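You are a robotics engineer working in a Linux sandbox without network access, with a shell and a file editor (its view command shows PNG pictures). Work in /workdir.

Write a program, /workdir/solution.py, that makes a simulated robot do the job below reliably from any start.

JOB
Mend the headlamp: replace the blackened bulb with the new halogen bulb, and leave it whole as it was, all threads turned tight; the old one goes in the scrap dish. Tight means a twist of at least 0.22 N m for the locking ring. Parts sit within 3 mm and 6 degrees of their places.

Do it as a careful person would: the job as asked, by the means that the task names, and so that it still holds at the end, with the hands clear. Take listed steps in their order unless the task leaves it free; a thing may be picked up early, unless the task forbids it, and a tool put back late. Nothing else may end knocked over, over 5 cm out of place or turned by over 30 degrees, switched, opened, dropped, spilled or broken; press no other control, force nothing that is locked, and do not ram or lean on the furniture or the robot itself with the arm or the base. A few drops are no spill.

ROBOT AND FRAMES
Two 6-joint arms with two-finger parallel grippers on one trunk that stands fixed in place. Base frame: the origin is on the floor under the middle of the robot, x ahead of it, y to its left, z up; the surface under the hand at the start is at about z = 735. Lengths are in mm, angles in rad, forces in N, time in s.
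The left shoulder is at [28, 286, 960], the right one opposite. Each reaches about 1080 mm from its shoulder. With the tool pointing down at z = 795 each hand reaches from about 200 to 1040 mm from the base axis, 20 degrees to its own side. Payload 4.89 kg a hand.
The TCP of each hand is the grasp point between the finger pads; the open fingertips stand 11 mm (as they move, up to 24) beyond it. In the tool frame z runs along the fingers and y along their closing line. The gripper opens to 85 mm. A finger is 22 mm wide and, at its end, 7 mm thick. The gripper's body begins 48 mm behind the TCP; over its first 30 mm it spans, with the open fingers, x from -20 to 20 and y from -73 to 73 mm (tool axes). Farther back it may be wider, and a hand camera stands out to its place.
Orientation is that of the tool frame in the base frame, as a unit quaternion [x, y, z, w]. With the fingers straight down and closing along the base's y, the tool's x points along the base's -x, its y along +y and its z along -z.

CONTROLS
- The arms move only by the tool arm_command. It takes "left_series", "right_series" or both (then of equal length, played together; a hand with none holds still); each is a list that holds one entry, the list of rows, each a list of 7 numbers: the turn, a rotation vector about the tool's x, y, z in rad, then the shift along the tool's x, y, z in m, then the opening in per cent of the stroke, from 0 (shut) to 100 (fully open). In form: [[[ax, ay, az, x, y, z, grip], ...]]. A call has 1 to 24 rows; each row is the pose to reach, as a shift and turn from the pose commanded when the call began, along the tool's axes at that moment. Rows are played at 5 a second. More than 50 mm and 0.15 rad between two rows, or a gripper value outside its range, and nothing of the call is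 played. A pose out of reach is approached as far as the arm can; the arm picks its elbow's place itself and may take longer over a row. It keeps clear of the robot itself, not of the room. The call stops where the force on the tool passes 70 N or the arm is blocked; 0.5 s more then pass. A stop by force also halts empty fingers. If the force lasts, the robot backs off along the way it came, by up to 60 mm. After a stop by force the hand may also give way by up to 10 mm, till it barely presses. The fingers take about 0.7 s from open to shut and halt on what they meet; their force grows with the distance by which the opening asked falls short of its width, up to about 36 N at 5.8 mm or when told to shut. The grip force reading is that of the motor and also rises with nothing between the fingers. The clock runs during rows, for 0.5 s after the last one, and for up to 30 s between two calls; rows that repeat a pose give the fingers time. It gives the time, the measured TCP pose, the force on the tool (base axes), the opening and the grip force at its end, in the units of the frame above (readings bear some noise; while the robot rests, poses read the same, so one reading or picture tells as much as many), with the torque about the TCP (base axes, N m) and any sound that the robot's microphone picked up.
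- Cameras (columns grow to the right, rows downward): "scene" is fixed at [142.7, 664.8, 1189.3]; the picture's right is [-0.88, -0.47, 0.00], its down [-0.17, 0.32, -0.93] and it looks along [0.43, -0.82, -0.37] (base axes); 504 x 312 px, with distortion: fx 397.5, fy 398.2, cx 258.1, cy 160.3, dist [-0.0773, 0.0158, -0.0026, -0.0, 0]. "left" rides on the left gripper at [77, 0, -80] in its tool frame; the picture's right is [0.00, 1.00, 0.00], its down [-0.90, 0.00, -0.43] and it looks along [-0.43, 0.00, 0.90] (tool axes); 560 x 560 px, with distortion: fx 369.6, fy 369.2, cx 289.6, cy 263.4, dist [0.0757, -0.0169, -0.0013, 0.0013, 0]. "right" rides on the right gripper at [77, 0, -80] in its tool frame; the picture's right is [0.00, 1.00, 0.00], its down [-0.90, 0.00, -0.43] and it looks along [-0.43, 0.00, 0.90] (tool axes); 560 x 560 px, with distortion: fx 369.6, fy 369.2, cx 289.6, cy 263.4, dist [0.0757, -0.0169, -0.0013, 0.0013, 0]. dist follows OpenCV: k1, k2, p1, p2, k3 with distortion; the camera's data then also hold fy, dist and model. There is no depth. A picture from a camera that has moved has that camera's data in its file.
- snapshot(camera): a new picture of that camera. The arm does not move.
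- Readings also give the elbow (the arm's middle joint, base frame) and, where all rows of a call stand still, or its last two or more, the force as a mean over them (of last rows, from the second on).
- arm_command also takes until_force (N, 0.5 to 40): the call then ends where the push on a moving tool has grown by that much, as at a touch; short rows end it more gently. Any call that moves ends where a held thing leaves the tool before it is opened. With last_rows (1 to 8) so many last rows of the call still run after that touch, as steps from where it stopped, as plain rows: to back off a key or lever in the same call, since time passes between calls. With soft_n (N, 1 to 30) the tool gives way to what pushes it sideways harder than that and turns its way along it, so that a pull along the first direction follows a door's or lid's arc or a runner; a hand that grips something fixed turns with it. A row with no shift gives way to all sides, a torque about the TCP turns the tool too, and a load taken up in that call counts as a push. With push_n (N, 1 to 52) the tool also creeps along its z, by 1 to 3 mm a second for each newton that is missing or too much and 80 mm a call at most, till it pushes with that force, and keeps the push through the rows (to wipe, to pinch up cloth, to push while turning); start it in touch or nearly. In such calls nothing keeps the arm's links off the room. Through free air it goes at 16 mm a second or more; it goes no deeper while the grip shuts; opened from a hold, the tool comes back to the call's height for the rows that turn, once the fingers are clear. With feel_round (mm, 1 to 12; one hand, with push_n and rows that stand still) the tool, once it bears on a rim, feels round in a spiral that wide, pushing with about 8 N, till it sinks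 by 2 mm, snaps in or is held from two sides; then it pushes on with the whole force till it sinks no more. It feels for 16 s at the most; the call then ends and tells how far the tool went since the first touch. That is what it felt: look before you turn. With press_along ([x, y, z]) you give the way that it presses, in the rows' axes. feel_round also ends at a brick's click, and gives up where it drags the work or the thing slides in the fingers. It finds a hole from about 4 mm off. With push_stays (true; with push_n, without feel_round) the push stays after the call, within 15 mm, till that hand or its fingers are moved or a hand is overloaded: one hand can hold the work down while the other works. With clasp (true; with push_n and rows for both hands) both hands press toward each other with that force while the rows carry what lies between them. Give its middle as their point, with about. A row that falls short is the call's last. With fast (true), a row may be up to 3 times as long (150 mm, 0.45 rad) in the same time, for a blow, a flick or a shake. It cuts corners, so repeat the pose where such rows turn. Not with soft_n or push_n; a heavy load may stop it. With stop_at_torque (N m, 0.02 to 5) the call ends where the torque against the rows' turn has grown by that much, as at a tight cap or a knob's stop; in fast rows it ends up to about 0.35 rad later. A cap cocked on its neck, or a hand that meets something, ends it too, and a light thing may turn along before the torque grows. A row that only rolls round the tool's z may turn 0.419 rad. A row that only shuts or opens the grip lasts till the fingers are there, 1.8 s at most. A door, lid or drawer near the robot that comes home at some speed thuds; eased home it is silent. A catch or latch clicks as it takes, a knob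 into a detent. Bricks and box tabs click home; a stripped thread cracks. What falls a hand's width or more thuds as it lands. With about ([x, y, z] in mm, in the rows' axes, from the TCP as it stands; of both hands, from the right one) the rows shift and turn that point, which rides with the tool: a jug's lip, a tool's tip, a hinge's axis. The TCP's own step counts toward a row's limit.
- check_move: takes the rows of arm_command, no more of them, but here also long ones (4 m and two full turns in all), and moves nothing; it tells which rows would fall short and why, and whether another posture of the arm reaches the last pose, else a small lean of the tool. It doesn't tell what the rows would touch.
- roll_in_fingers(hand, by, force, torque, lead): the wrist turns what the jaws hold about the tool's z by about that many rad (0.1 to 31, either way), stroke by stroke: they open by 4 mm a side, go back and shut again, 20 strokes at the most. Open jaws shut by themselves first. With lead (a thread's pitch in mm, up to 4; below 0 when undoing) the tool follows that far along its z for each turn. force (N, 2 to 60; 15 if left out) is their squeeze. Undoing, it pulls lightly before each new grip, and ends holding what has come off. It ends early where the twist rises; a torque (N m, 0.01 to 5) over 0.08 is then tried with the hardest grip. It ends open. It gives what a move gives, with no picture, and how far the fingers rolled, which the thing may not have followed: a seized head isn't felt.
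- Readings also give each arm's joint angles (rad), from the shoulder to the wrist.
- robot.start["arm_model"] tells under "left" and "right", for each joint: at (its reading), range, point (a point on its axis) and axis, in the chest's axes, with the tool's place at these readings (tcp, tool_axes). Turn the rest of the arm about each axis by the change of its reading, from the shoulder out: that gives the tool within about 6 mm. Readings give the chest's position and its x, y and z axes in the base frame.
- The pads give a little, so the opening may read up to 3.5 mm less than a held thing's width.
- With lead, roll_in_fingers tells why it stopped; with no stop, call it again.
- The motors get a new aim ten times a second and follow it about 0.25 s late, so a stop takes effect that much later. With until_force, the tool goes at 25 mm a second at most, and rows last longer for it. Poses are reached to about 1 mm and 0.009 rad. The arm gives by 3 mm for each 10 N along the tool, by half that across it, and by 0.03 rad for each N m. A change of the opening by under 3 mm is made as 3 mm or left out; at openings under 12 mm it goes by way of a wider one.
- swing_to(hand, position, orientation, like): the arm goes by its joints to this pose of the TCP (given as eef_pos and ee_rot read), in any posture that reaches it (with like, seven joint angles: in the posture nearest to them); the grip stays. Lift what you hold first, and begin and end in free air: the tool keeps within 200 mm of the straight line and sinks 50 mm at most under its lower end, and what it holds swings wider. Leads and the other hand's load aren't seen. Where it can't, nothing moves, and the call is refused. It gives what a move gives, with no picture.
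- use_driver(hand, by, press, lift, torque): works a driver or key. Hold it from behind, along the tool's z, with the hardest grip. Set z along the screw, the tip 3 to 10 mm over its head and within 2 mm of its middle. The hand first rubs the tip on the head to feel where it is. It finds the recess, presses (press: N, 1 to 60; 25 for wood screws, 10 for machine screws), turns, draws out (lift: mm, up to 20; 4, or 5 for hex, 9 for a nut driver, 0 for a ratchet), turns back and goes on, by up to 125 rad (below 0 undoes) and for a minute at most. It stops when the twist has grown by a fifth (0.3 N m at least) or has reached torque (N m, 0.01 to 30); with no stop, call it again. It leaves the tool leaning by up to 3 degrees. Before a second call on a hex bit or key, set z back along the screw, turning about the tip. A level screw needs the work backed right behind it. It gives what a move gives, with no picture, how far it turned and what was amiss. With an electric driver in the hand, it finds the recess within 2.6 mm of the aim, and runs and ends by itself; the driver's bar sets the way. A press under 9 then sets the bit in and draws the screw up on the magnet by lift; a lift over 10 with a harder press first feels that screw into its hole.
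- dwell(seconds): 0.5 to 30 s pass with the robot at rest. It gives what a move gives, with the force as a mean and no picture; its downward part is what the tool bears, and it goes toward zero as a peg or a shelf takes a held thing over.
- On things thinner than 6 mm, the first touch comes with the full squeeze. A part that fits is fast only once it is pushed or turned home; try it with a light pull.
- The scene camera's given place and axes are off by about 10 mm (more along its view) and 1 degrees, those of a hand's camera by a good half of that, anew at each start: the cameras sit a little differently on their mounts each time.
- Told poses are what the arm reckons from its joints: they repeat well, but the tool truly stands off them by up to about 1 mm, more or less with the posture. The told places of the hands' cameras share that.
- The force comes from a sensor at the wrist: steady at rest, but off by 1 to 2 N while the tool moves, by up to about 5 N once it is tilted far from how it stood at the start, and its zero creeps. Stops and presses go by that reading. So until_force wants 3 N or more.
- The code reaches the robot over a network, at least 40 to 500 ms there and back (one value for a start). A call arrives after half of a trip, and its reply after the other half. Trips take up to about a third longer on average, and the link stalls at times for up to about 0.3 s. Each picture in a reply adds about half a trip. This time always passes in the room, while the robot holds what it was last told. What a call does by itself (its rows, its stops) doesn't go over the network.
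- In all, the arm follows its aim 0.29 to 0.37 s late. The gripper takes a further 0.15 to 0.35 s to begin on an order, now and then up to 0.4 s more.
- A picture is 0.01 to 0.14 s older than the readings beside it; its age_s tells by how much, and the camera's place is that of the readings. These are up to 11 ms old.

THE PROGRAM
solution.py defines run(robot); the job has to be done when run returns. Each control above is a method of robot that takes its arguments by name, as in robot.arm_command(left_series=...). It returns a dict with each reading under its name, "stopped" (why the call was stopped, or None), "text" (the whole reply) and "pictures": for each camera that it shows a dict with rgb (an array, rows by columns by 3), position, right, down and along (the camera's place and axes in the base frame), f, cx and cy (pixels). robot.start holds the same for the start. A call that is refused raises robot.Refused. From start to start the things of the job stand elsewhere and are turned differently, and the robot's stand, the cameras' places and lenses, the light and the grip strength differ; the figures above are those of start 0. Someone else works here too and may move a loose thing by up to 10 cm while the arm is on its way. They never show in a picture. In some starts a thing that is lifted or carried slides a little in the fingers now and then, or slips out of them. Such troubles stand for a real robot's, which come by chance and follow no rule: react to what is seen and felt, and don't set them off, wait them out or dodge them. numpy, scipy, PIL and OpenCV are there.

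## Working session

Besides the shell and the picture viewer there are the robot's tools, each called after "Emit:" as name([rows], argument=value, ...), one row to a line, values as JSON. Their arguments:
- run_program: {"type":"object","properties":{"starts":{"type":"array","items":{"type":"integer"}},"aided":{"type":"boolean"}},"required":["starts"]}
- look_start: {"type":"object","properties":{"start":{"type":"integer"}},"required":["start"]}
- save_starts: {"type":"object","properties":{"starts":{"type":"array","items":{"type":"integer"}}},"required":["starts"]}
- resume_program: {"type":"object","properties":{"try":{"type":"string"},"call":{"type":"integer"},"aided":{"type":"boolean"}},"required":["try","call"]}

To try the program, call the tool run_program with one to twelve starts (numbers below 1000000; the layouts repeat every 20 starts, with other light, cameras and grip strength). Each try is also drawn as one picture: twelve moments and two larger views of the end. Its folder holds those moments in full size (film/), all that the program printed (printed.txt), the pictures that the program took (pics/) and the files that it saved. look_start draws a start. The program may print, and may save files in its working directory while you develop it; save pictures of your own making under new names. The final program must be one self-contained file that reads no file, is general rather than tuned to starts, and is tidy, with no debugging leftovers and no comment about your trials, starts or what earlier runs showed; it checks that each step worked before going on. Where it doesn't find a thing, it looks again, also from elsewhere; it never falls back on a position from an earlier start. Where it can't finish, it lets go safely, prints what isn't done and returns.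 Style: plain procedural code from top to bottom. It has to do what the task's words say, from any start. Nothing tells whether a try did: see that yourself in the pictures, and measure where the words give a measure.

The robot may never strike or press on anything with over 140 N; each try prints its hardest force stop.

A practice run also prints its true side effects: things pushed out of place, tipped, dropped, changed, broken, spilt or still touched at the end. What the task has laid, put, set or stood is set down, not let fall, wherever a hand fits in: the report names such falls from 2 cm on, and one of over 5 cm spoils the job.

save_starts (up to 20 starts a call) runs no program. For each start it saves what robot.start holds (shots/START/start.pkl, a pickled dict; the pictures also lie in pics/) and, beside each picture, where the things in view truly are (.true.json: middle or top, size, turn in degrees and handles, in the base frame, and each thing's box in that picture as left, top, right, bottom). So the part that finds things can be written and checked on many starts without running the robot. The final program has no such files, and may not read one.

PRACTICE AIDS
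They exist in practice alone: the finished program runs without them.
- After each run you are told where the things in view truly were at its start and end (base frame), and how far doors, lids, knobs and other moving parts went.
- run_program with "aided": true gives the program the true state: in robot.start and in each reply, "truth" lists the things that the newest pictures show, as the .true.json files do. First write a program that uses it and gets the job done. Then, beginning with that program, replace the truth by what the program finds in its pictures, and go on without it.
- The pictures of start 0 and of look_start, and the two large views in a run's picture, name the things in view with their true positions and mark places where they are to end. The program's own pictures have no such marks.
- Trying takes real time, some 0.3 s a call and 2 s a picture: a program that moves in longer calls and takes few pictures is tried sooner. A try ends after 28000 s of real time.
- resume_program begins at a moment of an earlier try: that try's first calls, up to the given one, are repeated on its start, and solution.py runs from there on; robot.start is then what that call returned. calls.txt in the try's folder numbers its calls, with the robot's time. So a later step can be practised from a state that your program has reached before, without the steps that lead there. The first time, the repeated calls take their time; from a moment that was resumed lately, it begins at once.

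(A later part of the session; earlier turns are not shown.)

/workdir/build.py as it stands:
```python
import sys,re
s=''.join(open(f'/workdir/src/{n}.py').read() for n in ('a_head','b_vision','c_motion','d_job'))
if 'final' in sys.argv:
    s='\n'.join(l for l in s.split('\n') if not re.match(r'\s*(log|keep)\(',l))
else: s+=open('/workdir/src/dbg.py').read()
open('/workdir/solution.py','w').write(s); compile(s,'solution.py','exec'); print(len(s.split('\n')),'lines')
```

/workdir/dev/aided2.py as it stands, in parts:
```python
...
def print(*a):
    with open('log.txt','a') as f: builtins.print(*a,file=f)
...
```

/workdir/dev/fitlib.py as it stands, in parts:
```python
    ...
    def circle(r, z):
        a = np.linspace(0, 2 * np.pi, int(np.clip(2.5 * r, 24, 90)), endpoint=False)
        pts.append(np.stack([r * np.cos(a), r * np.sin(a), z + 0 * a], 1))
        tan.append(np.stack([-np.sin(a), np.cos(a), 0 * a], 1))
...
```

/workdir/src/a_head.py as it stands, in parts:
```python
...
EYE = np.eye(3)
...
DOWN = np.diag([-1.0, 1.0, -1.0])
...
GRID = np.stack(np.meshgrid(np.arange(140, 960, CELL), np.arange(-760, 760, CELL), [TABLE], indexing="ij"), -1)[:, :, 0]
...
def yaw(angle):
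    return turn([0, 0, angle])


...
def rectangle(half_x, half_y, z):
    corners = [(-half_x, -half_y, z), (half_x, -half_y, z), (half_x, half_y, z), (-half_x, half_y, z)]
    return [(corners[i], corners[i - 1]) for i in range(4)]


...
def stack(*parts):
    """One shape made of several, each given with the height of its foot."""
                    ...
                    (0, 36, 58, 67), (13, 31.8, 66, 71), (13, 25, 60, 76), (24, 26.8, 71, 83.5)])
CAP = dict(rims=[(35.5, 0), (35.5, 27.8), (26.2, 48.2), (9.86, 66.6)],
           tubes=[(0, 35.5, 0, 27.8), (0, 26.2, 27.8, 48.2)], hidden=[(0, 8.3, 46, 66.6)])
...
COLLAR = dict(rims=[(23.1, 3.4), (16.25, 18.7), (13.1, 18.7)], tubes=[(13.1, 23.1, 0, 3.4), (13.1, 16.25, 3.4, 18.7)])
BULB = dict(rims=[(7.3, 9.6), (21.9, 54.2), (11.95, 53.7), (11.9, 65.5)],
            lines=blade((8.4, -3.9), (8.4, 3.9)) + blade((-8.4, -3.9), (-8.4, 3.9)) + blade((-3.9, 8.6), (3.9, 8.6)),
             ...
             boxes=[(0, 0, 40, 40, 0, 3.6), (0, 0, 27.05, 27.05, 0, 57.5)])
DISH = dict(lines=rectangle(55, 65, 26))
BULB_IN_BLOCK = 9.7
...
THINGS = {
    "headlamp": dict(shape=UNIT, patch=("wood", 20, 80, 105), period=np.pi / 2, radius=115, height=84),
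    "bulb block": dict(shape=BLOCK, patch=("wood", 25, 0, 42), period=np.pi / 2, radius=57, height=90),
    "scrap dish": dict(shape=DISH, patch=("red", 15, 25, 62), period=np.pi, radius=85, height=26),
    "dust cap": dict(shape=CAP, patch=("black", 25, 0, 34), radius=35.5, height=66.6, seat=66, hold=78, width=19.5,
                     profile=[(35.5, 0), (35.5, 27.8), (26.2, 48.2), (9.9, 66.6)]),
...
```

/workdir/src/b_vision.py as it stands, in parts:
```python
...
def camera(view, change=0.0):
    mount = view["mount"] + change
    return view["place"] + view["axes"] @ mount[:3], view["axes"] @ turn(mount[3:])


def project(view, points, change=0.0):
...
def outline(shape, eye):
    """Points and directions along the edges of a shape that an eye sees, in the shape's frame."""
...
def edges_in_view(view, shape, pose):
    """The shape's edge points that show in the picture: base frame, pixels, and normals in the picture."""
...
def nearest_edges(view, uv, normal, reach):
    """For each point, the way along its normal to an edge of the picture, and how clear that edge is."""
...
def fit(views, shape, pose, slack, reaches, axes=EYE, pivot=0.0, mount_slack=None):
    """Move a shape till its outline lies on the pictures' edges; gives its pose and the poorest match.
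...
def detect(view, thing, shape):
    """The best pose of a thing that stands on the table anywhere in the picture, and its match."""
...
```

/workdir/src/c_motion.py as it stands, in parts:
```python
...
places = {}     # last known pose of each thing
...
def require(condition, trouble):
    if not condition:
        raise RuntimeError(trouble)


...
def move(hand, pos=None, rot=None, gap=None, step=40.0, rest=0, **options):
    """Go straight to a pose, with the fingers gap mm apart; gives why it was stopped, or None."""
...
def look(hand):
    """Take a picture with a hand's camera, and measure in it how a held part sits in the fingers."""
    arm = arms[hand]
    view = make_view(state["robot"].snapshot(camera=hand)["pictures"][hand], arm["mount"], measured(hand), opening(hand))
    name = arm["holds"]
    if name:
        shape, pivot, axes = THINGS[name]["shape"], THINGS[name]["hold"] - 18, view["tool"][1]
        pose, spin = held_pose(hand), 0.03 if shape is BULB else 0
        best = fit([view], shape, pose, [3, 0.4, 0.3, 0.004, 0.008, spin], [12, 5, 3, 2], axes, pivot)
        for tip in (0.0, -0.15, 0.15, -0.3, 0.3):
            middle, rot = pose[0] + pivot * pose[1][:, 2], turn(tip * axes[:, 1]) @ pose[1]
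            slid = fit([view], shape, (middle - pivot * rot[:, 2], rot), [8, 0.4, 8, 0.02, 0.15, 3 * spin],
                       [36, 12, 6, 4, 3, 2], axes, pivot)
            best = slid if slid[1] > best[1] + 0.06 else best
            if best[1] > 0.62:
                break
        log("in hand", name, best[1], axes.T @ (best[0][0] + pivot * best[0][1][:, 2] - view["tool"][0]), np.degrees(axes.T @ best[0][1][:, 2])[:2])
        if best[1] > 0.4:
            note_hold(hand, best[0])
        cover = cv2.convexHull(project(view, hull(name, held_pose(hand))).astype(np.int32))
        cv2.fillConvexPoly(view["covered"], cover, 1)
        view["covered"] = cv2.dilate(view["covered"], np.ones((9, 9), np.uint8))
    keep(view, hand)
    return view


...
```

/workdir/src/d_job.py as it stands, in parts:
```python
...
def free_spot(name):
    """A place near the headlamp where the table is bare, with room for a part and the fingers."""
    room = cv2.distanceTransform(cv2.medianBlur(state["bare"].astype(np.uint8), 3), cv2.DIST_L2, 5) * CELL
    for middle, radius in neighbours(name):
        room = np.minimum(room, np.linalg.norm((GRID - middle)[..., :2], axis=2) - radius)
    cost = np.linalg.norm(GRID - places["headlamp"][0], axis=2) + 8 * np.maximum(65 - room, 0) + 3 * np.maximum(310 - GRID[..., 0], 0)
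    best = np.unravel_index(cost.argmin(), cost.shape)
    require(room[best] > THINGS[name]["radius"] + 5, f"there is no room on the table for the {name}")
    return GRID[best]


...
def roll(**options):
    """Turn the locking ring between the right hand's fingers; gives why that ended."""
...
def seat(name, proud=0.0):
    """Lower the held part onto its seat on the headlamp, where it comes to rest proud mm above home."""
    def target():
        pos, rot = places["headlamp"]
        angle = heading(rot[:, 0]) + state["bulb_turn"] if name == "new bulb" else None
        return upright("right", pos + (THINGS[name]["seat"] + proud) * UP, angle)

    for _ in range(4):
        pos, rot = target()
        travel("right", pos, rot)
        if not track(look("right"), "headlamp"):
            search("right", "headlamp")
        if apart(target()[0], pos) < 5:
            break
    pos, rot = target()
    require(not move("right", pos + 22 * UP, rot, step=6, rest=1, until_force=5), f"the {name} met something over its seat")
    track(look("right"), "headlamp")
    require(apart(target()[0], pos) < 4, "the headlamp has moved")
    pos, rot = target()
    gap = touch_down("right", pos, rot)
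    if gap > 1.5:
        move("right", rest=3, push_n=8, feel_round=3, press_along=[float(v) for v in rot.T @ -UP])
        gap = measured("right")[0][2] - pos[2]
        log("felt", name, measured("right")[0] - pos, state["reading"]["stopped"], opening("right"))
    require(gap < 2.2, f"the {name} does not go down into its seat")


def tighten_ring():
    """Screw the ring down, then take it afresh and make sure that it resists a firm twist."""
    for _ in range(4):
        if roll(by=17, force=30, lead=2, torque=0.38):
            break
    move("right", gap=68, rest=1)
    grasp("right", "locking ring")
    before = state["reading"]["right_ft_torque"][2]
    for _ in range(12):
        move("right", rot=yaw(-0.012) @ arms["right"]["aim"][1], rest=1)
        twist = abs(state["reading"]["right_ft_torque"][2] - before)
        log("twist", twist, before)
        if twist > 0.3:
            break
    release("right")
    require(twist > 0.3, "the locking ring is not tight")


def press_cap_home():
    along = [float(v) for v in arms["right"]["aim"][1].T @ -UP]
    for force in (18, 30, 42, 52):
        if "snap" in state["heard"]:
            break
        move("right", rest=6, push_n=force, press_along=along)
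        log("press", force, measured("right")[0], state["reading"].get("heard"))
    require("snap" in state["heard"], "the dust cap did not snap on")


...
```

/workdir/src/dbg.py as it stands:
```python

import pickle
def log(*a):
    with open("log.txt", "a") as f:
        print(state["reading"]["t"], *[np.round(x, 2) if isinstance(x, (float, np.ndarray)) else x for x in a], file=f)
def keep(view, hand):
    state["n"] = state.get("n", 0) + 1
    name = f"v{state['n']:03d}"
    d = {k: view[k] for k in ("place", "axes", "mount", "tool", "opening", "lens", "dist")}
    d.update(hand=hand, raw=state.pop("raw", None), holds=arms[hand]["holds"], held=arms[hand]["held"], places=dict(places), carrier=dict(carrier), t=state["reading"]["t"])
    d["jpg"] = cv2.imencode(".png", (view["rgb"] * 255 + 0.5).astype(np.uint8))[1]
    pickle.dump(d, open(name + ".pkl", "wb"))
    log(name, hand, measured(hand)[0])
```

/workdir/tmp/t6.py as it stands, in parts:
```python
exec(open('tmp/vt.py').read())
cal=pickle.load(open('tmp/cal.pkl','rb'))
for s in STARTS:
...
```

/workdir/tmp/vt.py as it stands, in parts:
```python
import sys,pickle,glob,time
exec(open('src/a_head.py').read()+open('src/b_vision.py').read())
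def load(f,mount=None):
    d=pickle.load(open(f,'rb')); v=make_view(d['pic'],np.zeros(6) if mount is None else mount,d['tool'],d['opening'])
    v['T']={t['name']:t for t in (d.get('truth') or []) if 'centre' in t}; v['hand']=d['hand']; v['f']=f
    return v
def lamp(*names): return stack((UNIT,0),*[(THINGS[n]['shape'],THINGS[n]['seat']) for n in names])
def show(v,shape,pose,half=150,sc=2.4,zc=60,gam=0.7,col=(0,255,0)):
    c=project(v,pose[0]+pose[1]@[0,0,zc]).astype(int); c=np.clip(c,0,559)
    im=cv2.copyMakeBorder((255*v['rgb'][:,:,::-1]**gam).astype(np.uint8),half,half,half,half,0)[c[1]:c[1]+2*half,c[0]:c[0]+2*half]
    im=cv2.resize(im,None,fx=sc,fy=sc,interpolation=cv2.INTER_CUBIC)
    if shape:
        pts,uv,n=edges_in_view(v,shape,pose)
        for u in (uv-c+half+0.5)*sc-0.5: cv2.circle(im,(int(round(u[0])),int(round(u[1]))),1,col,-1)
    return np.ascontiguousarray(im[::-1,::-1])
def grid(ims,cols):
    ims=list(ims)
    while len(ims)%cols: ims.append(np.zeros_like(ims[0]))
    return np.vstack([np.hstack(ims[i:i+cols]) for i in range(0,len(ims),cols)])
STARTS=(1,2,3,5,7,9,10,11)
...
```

View /workdir/runs/017_start11/film.png

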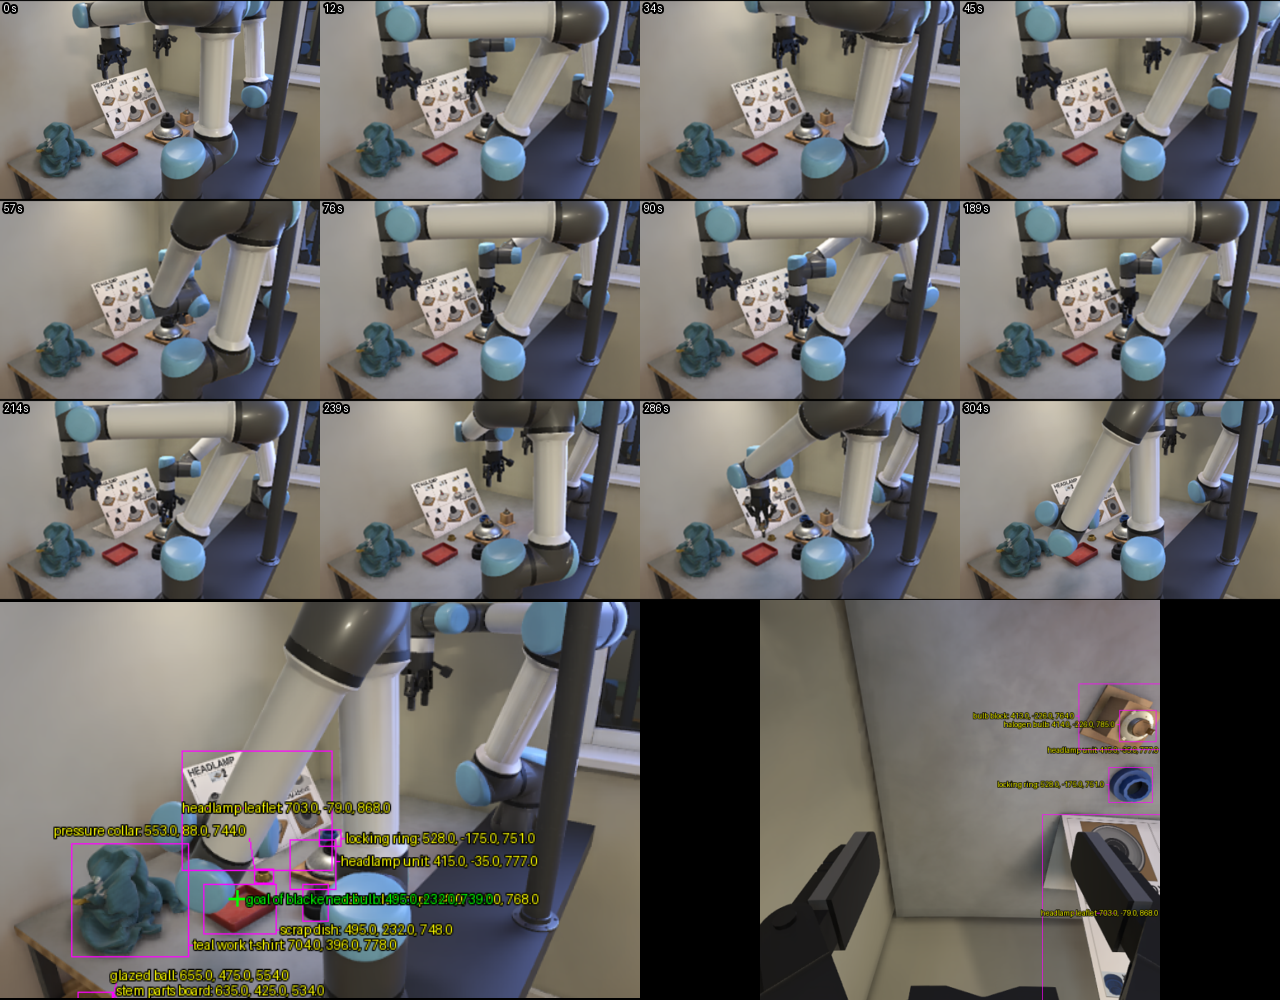

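```bash
cd /workdir; cat >> tmp/vt.py <<'E'
def lv(f):
    d=pickle.load(open(f,'rb')); d['rgb']=cv2.imdecode(d['jpg'],1).astype(np.float32)/255; d['image']=np.sqrt(d['rgb']); d['covered']=np.zeros(d['rgb'].shape[:2],np.uint8)
    if d['holds']:
        p,R=d['tool']; po=(p+R@d['held'][0],R@d['held'][1]); d['hp']=po
        a=np.linspace(0,2*np.pi,24); P=np.concatenate([np.stack([r*np.cos(a),r*np.sin(a),z+0*a],1) for r,z in THINGS[d['holds']]['profile']])@po[1].T+po[0]
        cv2.fillConvexPoly(d['covered'],cv2.convexHull(project(d,P).astype(np.int32)),1); d['covered']=cv2.dilate(d['covered'],np.ones((9,9),np.uint8))
    return d
def whole(v,items=(),sc=1.0,gam=0.85):
    im=(255*v['rgb'][:,:,::-1]**gam).astype(np.uint8); im=cv2.resize(im,None,fx=sc,fy=sc,interpolation=cv2.INTER_CUBIC)
    for shape,pose in items:
        for u in (edges_in_view(v,shape,pose)[1]+0.5)*sc-0.5: cv2.circle(im,(int(round(u[0])),int(round(u[1]))),1,(0,255,0),-1)
    return np.ascontiguousarray(im[::-1,::-1])
E
cat > tmp/t7.py <<'E'
exec(open('tmp/vt.py').read())
po=(np.array([495,232,735.]),yaw(np.radians(-7)))
D=dict(lines=rectangle(55,65,26)+rectangle(51,61,26)+rectangle(51,61,4)+rectangle(55,65,0))
cv2.imwrite('tmp/m.png',grid([whole(lv(f'runs/017_start11/v0{n}.pkl'),[(D,po)],1.6) for n in (31,32)],2))
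E
python3 tmp/t7.py
```

```text
(no output)
```

View /workdir/tmp/m.png

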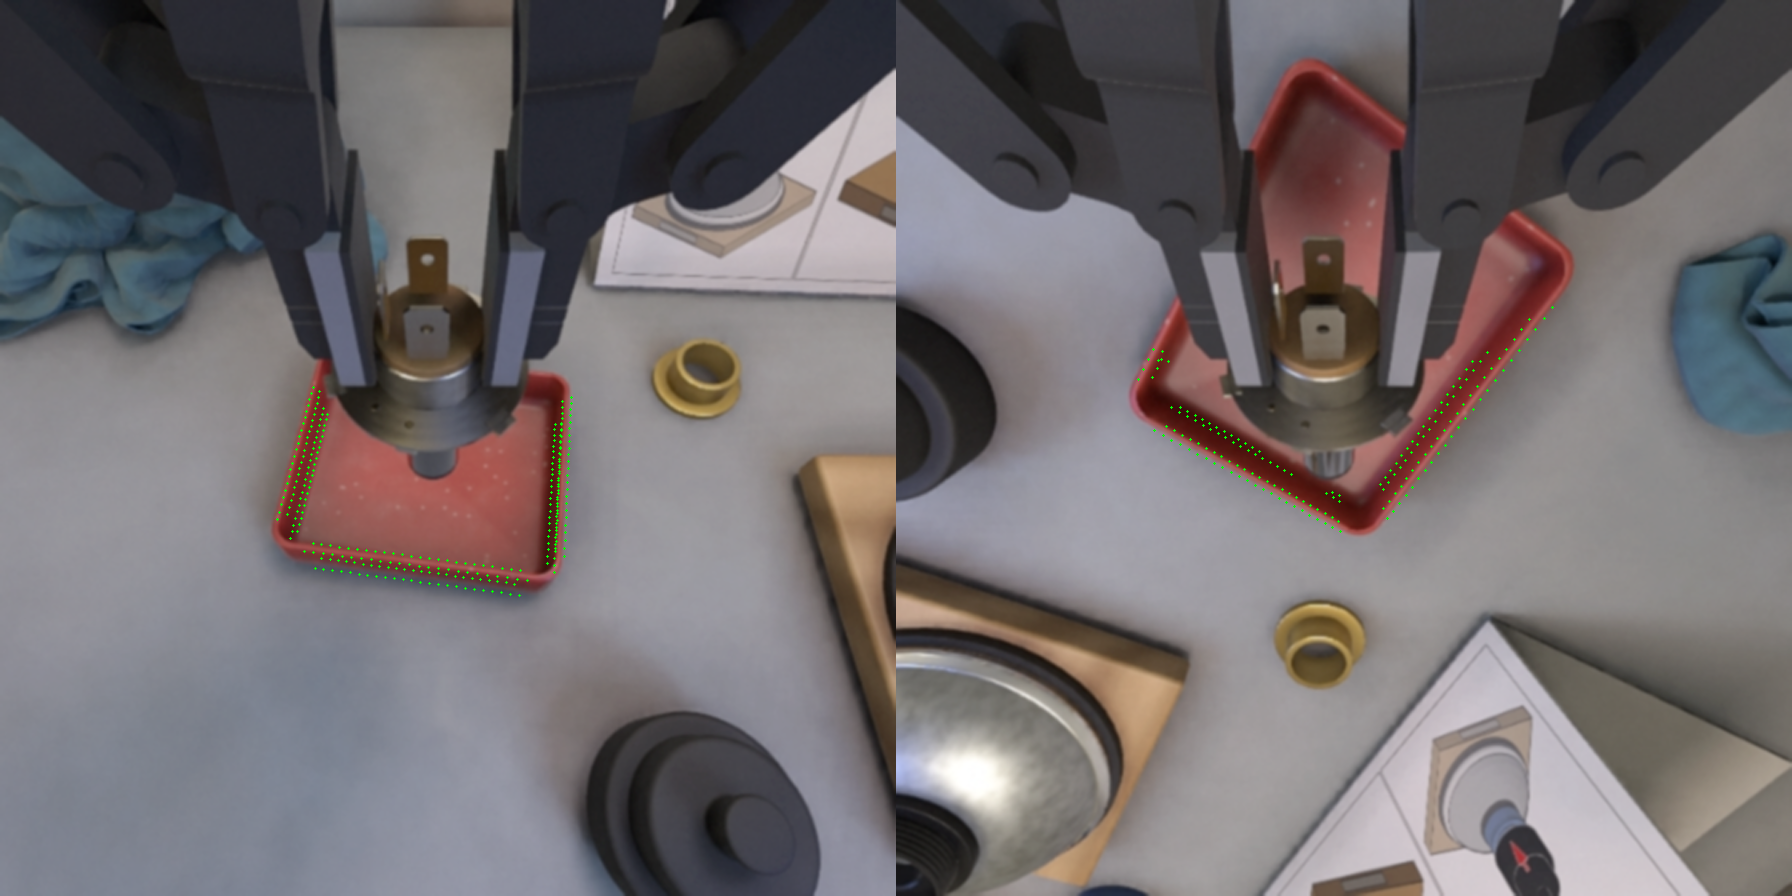

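```bash
cd /workdir; python3 - <<'E'
s=open('src/a_head.py').read()
s=s.replace('DISH = dict(lines=rectangle(55, 65, 26))','''DISH = dict(lines=rectangle(55, 65, 24.5) + rectangle(49, 59, 4),
            boxes=[(x, y, 3 if x else 55, 3 if y else 65, 0, 24) for x, y in ((52, 0), (-52, 0), (0, 62), (0, -62))])''')
open('src/a_head.py','w').write(s)
s=open('src/d_job.py').read()
s=s.replace('''    cost = np.linalg.norm(GRID - places["headlamp"][0], axis=2) + 8 * np.maximum(65 - room, 0) + 3 * np.maximum(310 - GRID[..., 0], 0)
''','''    lamp, x = places["headlamp"][0], GRID[..., 0]
    cost = np.linalg.norm(GRID - lamp, axis=2) + 8 * np.maximum(65 - room, 0) + 3 * np.maximum(290 - x, 0) + np.maximum(x - lamp[0], 0)
''')
open('src/d_job.py','w').write(s)
E
cat > tmp/t7.py <<'E'
exec(open('tmp/vt.py').read())
for n in (8,9,31,32,33,34,36):
    v=lv(f'runs/017_start11/v{n:03d}.pkl')
    for d in ((0,0),(8,-8),(-6,10)):
        po,q=fit([v],DISH,(np.array([495+d[0],232+d[1],735.]),yaw(np.radians(-7))),[20,20,0,0,0,.1],[24,8,5,3,2]); print(n,po[0][:2],round(q,2),end=' | ')
    print(detect(v,THINGS['scrap dish'],DISH)[0][0])
E
python3 tmp/t7.py; python3 build.py
```

```text
8 [493.84 226.04] 0.71 | 8 [494.98 225.79] 0.69 | 8 [492.69 226.2 ] 0.78 | [494.   227.01 735.  ]
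9 [493.18 229.46] 0.86 | 9 [497.43 228.86] 0.8 | 9 [493.17 229.44] 0.86 | [494.92 229.17 735.  ]
31 [496.34 233.62] 0.84 | 31 [496.4  233.97] 0.83 | 31 [491.69 234.41] 0.85 | [494.01 233.56 735.  ]
32 [492.62 235.04] 0.94 | 32 [492.62 235.03] 0.94 | 32 [492.61 235.04] 0.93 | [496.27 232.95 735.  ]
33 [496.04 233.2 ] 0.8 | 33 [496.23 234.16] 0.8 | 33 [491.4  233.51] 0.81 | [496.68 232.47 735.  ]
34 [492.88 234.9 ] 0.92 | 34 [492.89 234.88] 0.93 | 34 [492.89 234.91] 0.92 | [496.62 233.24 735.  ]
36 [492.92 234.95] 0.93 | 36 [492.94 234.95] 0.93 | 36 [492.9  234.95] 0.93 | [497.26 232.98 735.  ]
991 lines
```

Emit:
run_program(starts=[11])

```text
start 11: the program ran to its end; ended at 535 s after 229 calls; force stops 0; side effects: none; picture: runs/018_start11/film.png
truly, at the start (base frame, mm): headlamp unit middle [415.0, -35.0, 777.0], turned -90.0 degrees; halogen bulb middle [414.0, -226.0, 785.0], turned -110.0 degrees; rubber dust cap middle [415.0, -35.0, 835.0], turned -90.0 degrees; scrap dish top [495.0, 232.0, 739.0], turned -97.0 degrees; headlamp leaflet middle [703.0, -79.0, 868.0], turned -94.0 degrees; scrap dish middle [495.0, 232.0, 748.0], turned -97.0 degrees; bulb block middle [413.0, -226.0, 764.0], turned -110.0 degrees; teal work t-shirt middle [704.0, 396.0, 778.0], its own corners (two of the hem, then the upper outer ends) [[579.0, 395.0, 744.0], [727.0, 409.0, 742.0], [613.0, 282.0, 737.0], [622.0, 457.0, 736.0]], the middle of its top edge [841.0, 365.0, 742.0], 14% lying open
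truly, at the end (base frame, mm): headlamp unit middle [415.0, -35.0, 777.0], turned -90.0 degrees; pressure collar middle [415.0, -35.0, 826.0], turned -94.0 degrees; rubber dust cap middle [415.0, -35.0, 835.0], turned -98.0 degrees; blackened bulb middle [497.0, 218.0, 755.0], turned 26.0 degrees; scrap dish top [495.0, 232.0, 739.0], turned -97.0 degrees; bulb block middle [413.0, -226.0, 764.0], turned -110.0 degrees; scrap dish middle [495.0, 232.0, 748.0], turned -97.0 degrees; teal work t-shirt middle [704.0, 396.0, 778.0], its own corners (two of the hem, then the upper outer ends) [[579.0, 395.0, 744.0], [727.0, 409.0, 742.0], [613.0, 282.0, 737.0], [622.0, 457.0, 736.0]], the middle of its top edge [841.0, 365.0, 742.0], 14% lying open
Trying to press on the dust cap: the dust cap does not go down into its seat.
Trying to press on the dust cap: the dust cap does not go down into its seat.
The headlamp is mended.
```

```bash
cd /workdir; sed -n '/put the old bulb/,$p' runs/018_start11/log.txt | sed 's/stopped in row/row/; s/the force on the tool changed.*/F/' | cut -c1-190 | grep -vE " v[0-9]{3} |track headlamp"
```

```text
231.6 ===== put the old bulb in the scrap dish
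256.9 calibrate left 0.83 [414.87 -35.11 735.  ] 0.17 [-2.74 -1.02  0.55 -3.65 16.58 -5.04]
260.6 track old bulb 0.84 [415.21 -35.24 763.07] -2.56
262.2 track old bulb 0.87 [415.13 -35.17 763.07] 0.08
267.4 grasp old bulb 23.0 [-0.23 -0.33 -0.37] [-0.2, -0.7, 0.8]
271.0 in hand old bulb 0.75 [-0.26 -0.18 17.58] [-0.21  0.13]
271.0 track scrap dish 0.89 [495.99 232.77 735.  ] -7.0
277.4 in hand old bulb 0.81 [-0.28 -0.23 17.58] [-0.22  0.16]
277.4 track scrap dish 0.92 [493.25 235.15 735.  ] -7.12
282.6 touch old bulb [ 0.21  0.35 -0.54] [0.1, 3.0, 0.8] row 7 (left hand): F
295.7 ===== fit the new bulb
298.4 track bulb block 0.85 [ 412.95 -226.24  735.  ] -19.95
298.4 track new bulb 0.75 [ 413.03 -226.18  744.59] -19.27
300.0 track bulb block 0.85 [ 412.81 -226.49  735.  ] -20.05
300.0 track new bulb 0.78 [ 412.84 -226.43  744.57] -18.93
305.2 grasp new bulb 23.0 [0.26 0.03 0.13] [0.1, 0.1, 0.5]
308.6 in hand new bulb 0.72 [-0.22 -0.07 18.08] [0.13 0.13]
311.8 in hand new bulb 0.73 [-0.2   0.09 18.02] [0.25 0.12]
315.4 touch new bulb [ 0.73  0.37 -0.42] [-0.8, 0.2, 0.6] row 7 (right hand): F
319.8 track new bulb 0.86 [414.77 -35.26 762.91] -0.28
319.8 ===== fit the pressure collar
322.8 track pressure collar 0.84 [335.22 231.82 735.  ] 0.0
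324.3 track pressure collar 0.9 [335.63 232.36 735.  ] 0.0
329.2 grasp pressure collar 32.3 [-0.33 -0.06  0.3 ] [-0.8, 0.1, 0.3]
333.1 in hand pressure collar 0.75 [-0.47 -0.24 18.35] [-0.05 -0.12]
334.9 in hand pressure collar 0.82 [-0.24 -0.05 18.39] [-0.03 -0.12]
338.3 touch pressure collar [ 0.37 -0.14 -0.29] [0.0, 0.7, 0.7] row 7 (right hand): F
342.9 track pressure collar 0.93 [414.84 -35.37 816.83] -0.0
342.9 ===== screw the locking ring tight
345.0 track locking ring 0.87 [ 303.73 -172.04  735.  ] -0.23
346.4 track locking ring 0.86 [ 303.75 -172.05  735.  ] -0.23
352.0 grasp locking ring 44.8 [ 0.15 -0.05  0.6 ] [-0.2, 0.6, 0.2]
355.6 in hand locking ring 0.72 [ 0.29  0.57 18.37] [ 0.06 -0.01]
357.7 in hand locking ring 0.76 [ 0.02  0.2  18.2 ] [-0.06  0.  ]
361.0 touch locking ring [0.45 0.06 0.2 ] [-0.6, 0.1, -0.9] row 6 (right hand): F
438.9 roll the twist at the wrist rose to the torque asked for 15.78 [414.6 -35.6 851.4] 66.9 [-0.03, 0.01, 0.01] None
443.1 track locking ring 0.83 [414.29 -35.5  807.04] 0.0
444.5 track locking ring 0.82 [414.43 -35.54 807.12] 0.0
450.1 grasp locking ring 44.5 [-0.03  0.14 -0.02] [-1.3, -0.8, 1.4]
451.2 twist 0.61 -0.11
455.2 track locking ring 0.84 [414.24 -35.75 807.09] 0.0
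455.2 ===== press on the dust cap
457.4 track dust cap 0.88 [348.55 132.13 735.  ] -0.0
458.6 track dust cap 0.86 [348.55 132.37 735.  ] -0.0
464.1 grasp dust cap 19.5 [-0.05  0.73  0.2 ] [-0.7, 0.9, 0.1]
467.7 in hand dust cap 0.73 [ 0.51  0.07 15.83] [-0.1   0.06]
470.3 in hand dust cap 0.68 [ 0.83 -0.1  15.95] [-0.09  0.13]
473.5 touch dust cap [-0.5   0.22  1.95] [-0.6, -0.4, 0.9] row 6 (right hand): F
480.0 felt dust cap [-0.7  -1.98  2.45] row 4 (right hand): it sank and bears again, or is held from two sides; the commanded pose is now the measured one 19.5
480.0 TROUBLE press on the dust cap the dust cap does not go down into its seat
483.6 in hand dust cap 0.71 [ 0.41  0.04 15.92] [-0.16  0.11]
486.1 in hand dust cap 0.67 [ 0.75  0.25 16.  ] [-0.18  0.09]
489.2 touch dust cap [-0.03  0.36  2.  ] [-0.4, -0.7, 1.0] row 5 (right hand): F
495.9 felt dust cap [-1.73 -1.64  2.2 ] row 4 (right hand): it sank and bears again, or is held from two sides; the commanded pose is now the measured one 19.5
495.9 TROUBLE press on the dust cap the dust cap does not go down into its seat
499.6 in hand dust cap 0.7 [ 0.69  0.14 15.96] [-0.23  0.14]
502.1 in hand dust cap 0.69 [ 1.14 -0.05 16.1 ] [-0.18  0.18]
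505.3 touch dust cap [-0.21 -0.4   1.89] [-0.4, 0.2, 1.0] row 6 (right hand): F
522.5 felt dust cap [-1.01 -0.1   1.49] None 19.5
524.6 press 18 [414.1 -35.7 877.4] snap
530.1 track dust cap 0.88 [414.28 -35.34 801.17] 0.0
```

```bash
cd /workdir; cat > tmp/t8.py <<'E'
exec(open('tmp/vt.py').read())
cal=pickle.load(open('tmp/cal.pkl','rb'))
def cap(P): return dict(rims=[(P['r0'],P['z0']),(P['r1'],P['z1']),(P['r2'],P['z2']),(P['r3'],P['z3'])],tubes=[(0,P['ra'],P['z0'],P['z1']),(0,P['rb'],P['z1'],P['z2'])],hidden=[(0,8.3,46,66.6)])
def ring(P): return dict(rims=[(P['r0'],P['z0']),(P['r1'],P['z1']),(P['r2'],P['z2']),(P['r3'],P['z3']),(P['r4'],P['z4'])],tubes=[(26.8,P['r0'],P['z0'],P['z1']),(P['r3'],P['r2'],P['z1'],P['z2'])],hidden=[(17,30,13,17.5)])
def col(P): return dict(rims=[(P['r0'],P['z0']),(P['r2'],P['z2']),(P['r3'],P['z3']),(P['r4'],P['z4'])],tubes=[(13.1,23.1,P['z0'],3.4),(P['r3'],P['r2'],3.4,P['z2'])])
M={'cap':(cap,dict(r0=35.5,z0=0,r1=35.5,z1=27.8,r2=26.2,z2=48.2,r3=9.86,z3=66.6,ra=35.5,rb=26.2),'rubber dust cap',66),
   'ring':(ring,dict(r0=30.75,z0=0,r1=30.75,z1=16.4,r2=22,z2=32.6,r3=16.5,z3=32.6,r4=16.5,z4=13),'locking ring',72),
   'collar':(col,dict(r0=23.1,z0=1.5,r2=16.25,z2=18.7,r3=13.1,z3=18.7,r4=13.1,z4=0),'pressure collar',82)}
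ims=[]
for part,(fn,P,tn,seat) in M.items():
    groups=[]
    for s in STARTS:
        vs=[load(f) for f in sorted(glob.glob(f'runs/015_start{s}/*_{part}.pkl')) if 'far' not in f]; k=0; hp=None
        for v in vs:
            v['mount']=cal[s,'right'].copy(); p,R=v['tool']
            if 'near' in v['f']:
                z=735+(seat if k==0 else 0); k+=1; c=v['T'][tn]['centre']
                groups.append((v,(np.array([c[0],c[1],z]),EYE)))
            elif 'grip' in v['f']:
                hp=R.T@(np.array([c[0],c[1],z])-p)*[1,0,1]
            elif not(part=='ring' and k==1): groups.append((v,(p+R@hp,R@DOWN)))
    names=list(P); P0=dict(P)
    for reach in (6,5,4,3,3,2,2):
        H=np.eye(len(names))/2; b=np.array([(P0[k]-P[k])/2 for k in names]); sh=fn(P); Q=[]
        for v,po in groups:
            po,q=fit([v],sh,po,[1,1,0,0.002,0.002,0],[12,6,4,reach],pivot=20); Q.append(q)
            eye=(camera(v)[0]-po[0])@po[1]
            pts,uv,n=edges_in_view(v,sh,po); s_,w=nearest_edges(v,uv,n,reach); w=w/(1+(2*s_/reach)**2)**2
            J=[]
            for k in names:
                a,_=outline(fn({**P,k:P[k]+0.01}),eye); a=a@po[1].T+po[0]
                dd=np.linalg.norm(pts[:,None]-a[None],axis=2); p2=np.where((dd.min(1)<0.03)[:,None],a[dd.argmin(1)],pts)
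                J.append(((project(v,p2)-uv)*n).sum(1)/0.01)
            J=np.array(J); H+=(J*w)@J.T*.3; b+=(J*w)@s_*.3
        for k,x in zip(names,np.linalg.solve(H,b)): P[k]+=x
    print(part,np.mean(Q).round(3),{k:round(float(x),2) for k,x in P.items()})
    for v,po in [groups[i] for i in (0,2,3,4)]:
        po,q=fit([v],fn(P),po,[1,1,0,0.002,0.002,0],[12,6,4,2],pivot=20); ims.append(show(v,fn(P),po,half=115,sc=2,zc=20))
cv2.imwrite('tmp/m.png',grid(ims,4))
E
python3 tmp/t8.py
```

```text
cap 0.809 {'r0': 35.63, 'z0': 1.1, 'r1': 35.44, 'z1': 28.39, 'r2': 26.64, 'z2': 48.17, 'r3': 9.96, 'z3': 66.93, 'ra': 35.63, 'rb': 27.04}
ring 0.762 {'r0': 30.87, 'z0': -0.67, 'r1': 30.59, 'z1': 16.97, 'r2': 22.02, 'z2': 32.72, 'r3': 16.62, 'z3': 32.61, 'r4': 16.85, 'z4': 13.94}
collar 0.825 {'r0': 22.61, 'z0': -0.67, 'r2': 16.25, 'z2': 18.61, 'r3': 13.28, 'z3': 18.75, 'r4': 13.28, 'z4': 0.81}
```

View /workdir/tmp/m.png

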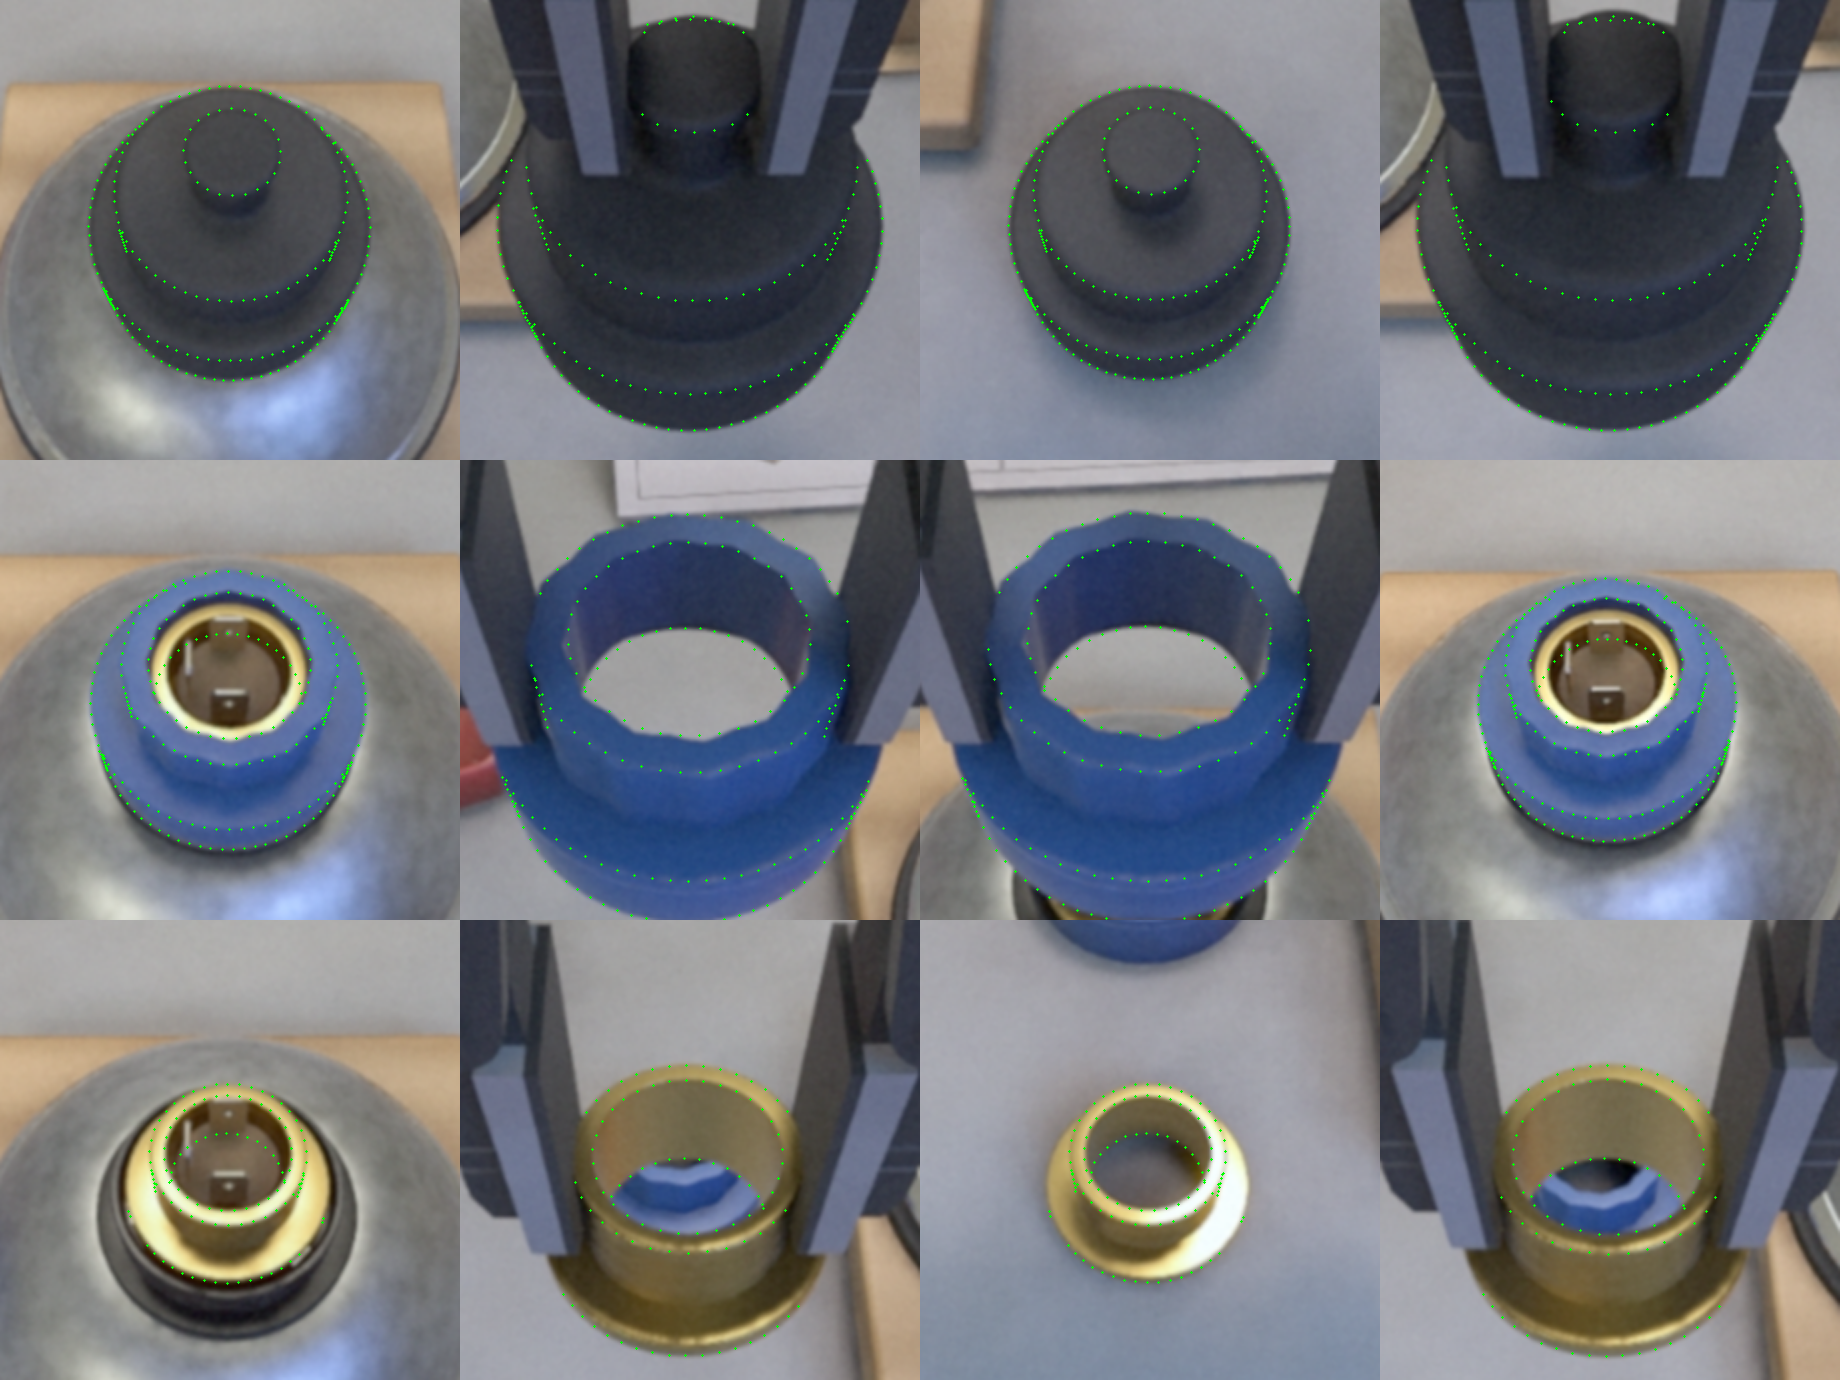

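```bash
cd /workdir; python3 - <<'E'
s=open('src/a_head.py').read()
i=s.index('CAP = dict'); j=s.index('BULB = dict')
s=s[:i]+'''CAP = dict(rims=[(35.6, 1), (35.45, 28.4), (26.65, 48.2), (9.95, 66.9)],
           tubes=[(0, 35.6, 1, 28.4), (0, 26.9, 28.4, 48.2)], hidden=[(0, 8.3, 46, 66.6)])
RING = dict(rims=[(30.85, -0.5), (30.6, 17), (22, 32.7), (16.6, 32.6), (16.85, 13.9)],
            tubes=[(26.8, 30.85, -0.5, 17), (16.6, 22, 17, 32.6)], hidden=[(17, 30, 13.9, 17.5)])
COLLAR = dict(rims=[(22.7, -0.5), (23.1, 3.4), (16.25, 18.6), (13.3, 18.7), (13.3, 0.8)],
              tubes=[(13.3, 23.1, -0.5, 3.4), (13.3, 16.25, 3.4, 18.6)])
'''+s[j:]
open('src/a_head.py','w').write(s)
s=open('src/c_motion.py').read()
s=s.replace("[3, 0.4, 0.3, 0.004, 0.008, spin]","[2, 0.4, 0, 0.002, 0.004, spin]")
open('src/c_motion.py','w').write(s)
s=open('src/d_job.py').read()
i=s.index('def tighten_ring'); j=s.index('def press_cap_home')
s=s[:i]+'''def tighten_ring():
    """Screw the ring down till it resists a firm twist."""
    for _ in range(4):
        ended = roll(by=17, force=30, lead=2, torque=0.38)
        if ended:
            break
    move("right", gap=68, rest=1)
    require("torque asked for" in ended, "the locking ring is not tight")


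'''+s[j:]
s=s.replace('''    if gap > 1.5:
        move("right", rest=3''','''    if gap > (3.5 if name == "dust cap" else 1.5):
        move("right", rest=3''').replace('require(gap < 2.2,','require(gap < (3.5 if name == "dust cap" else 2.2),')
open('src/d_job.py','w').write(s)
E
python3 build.py
```

```text
984 lines
```

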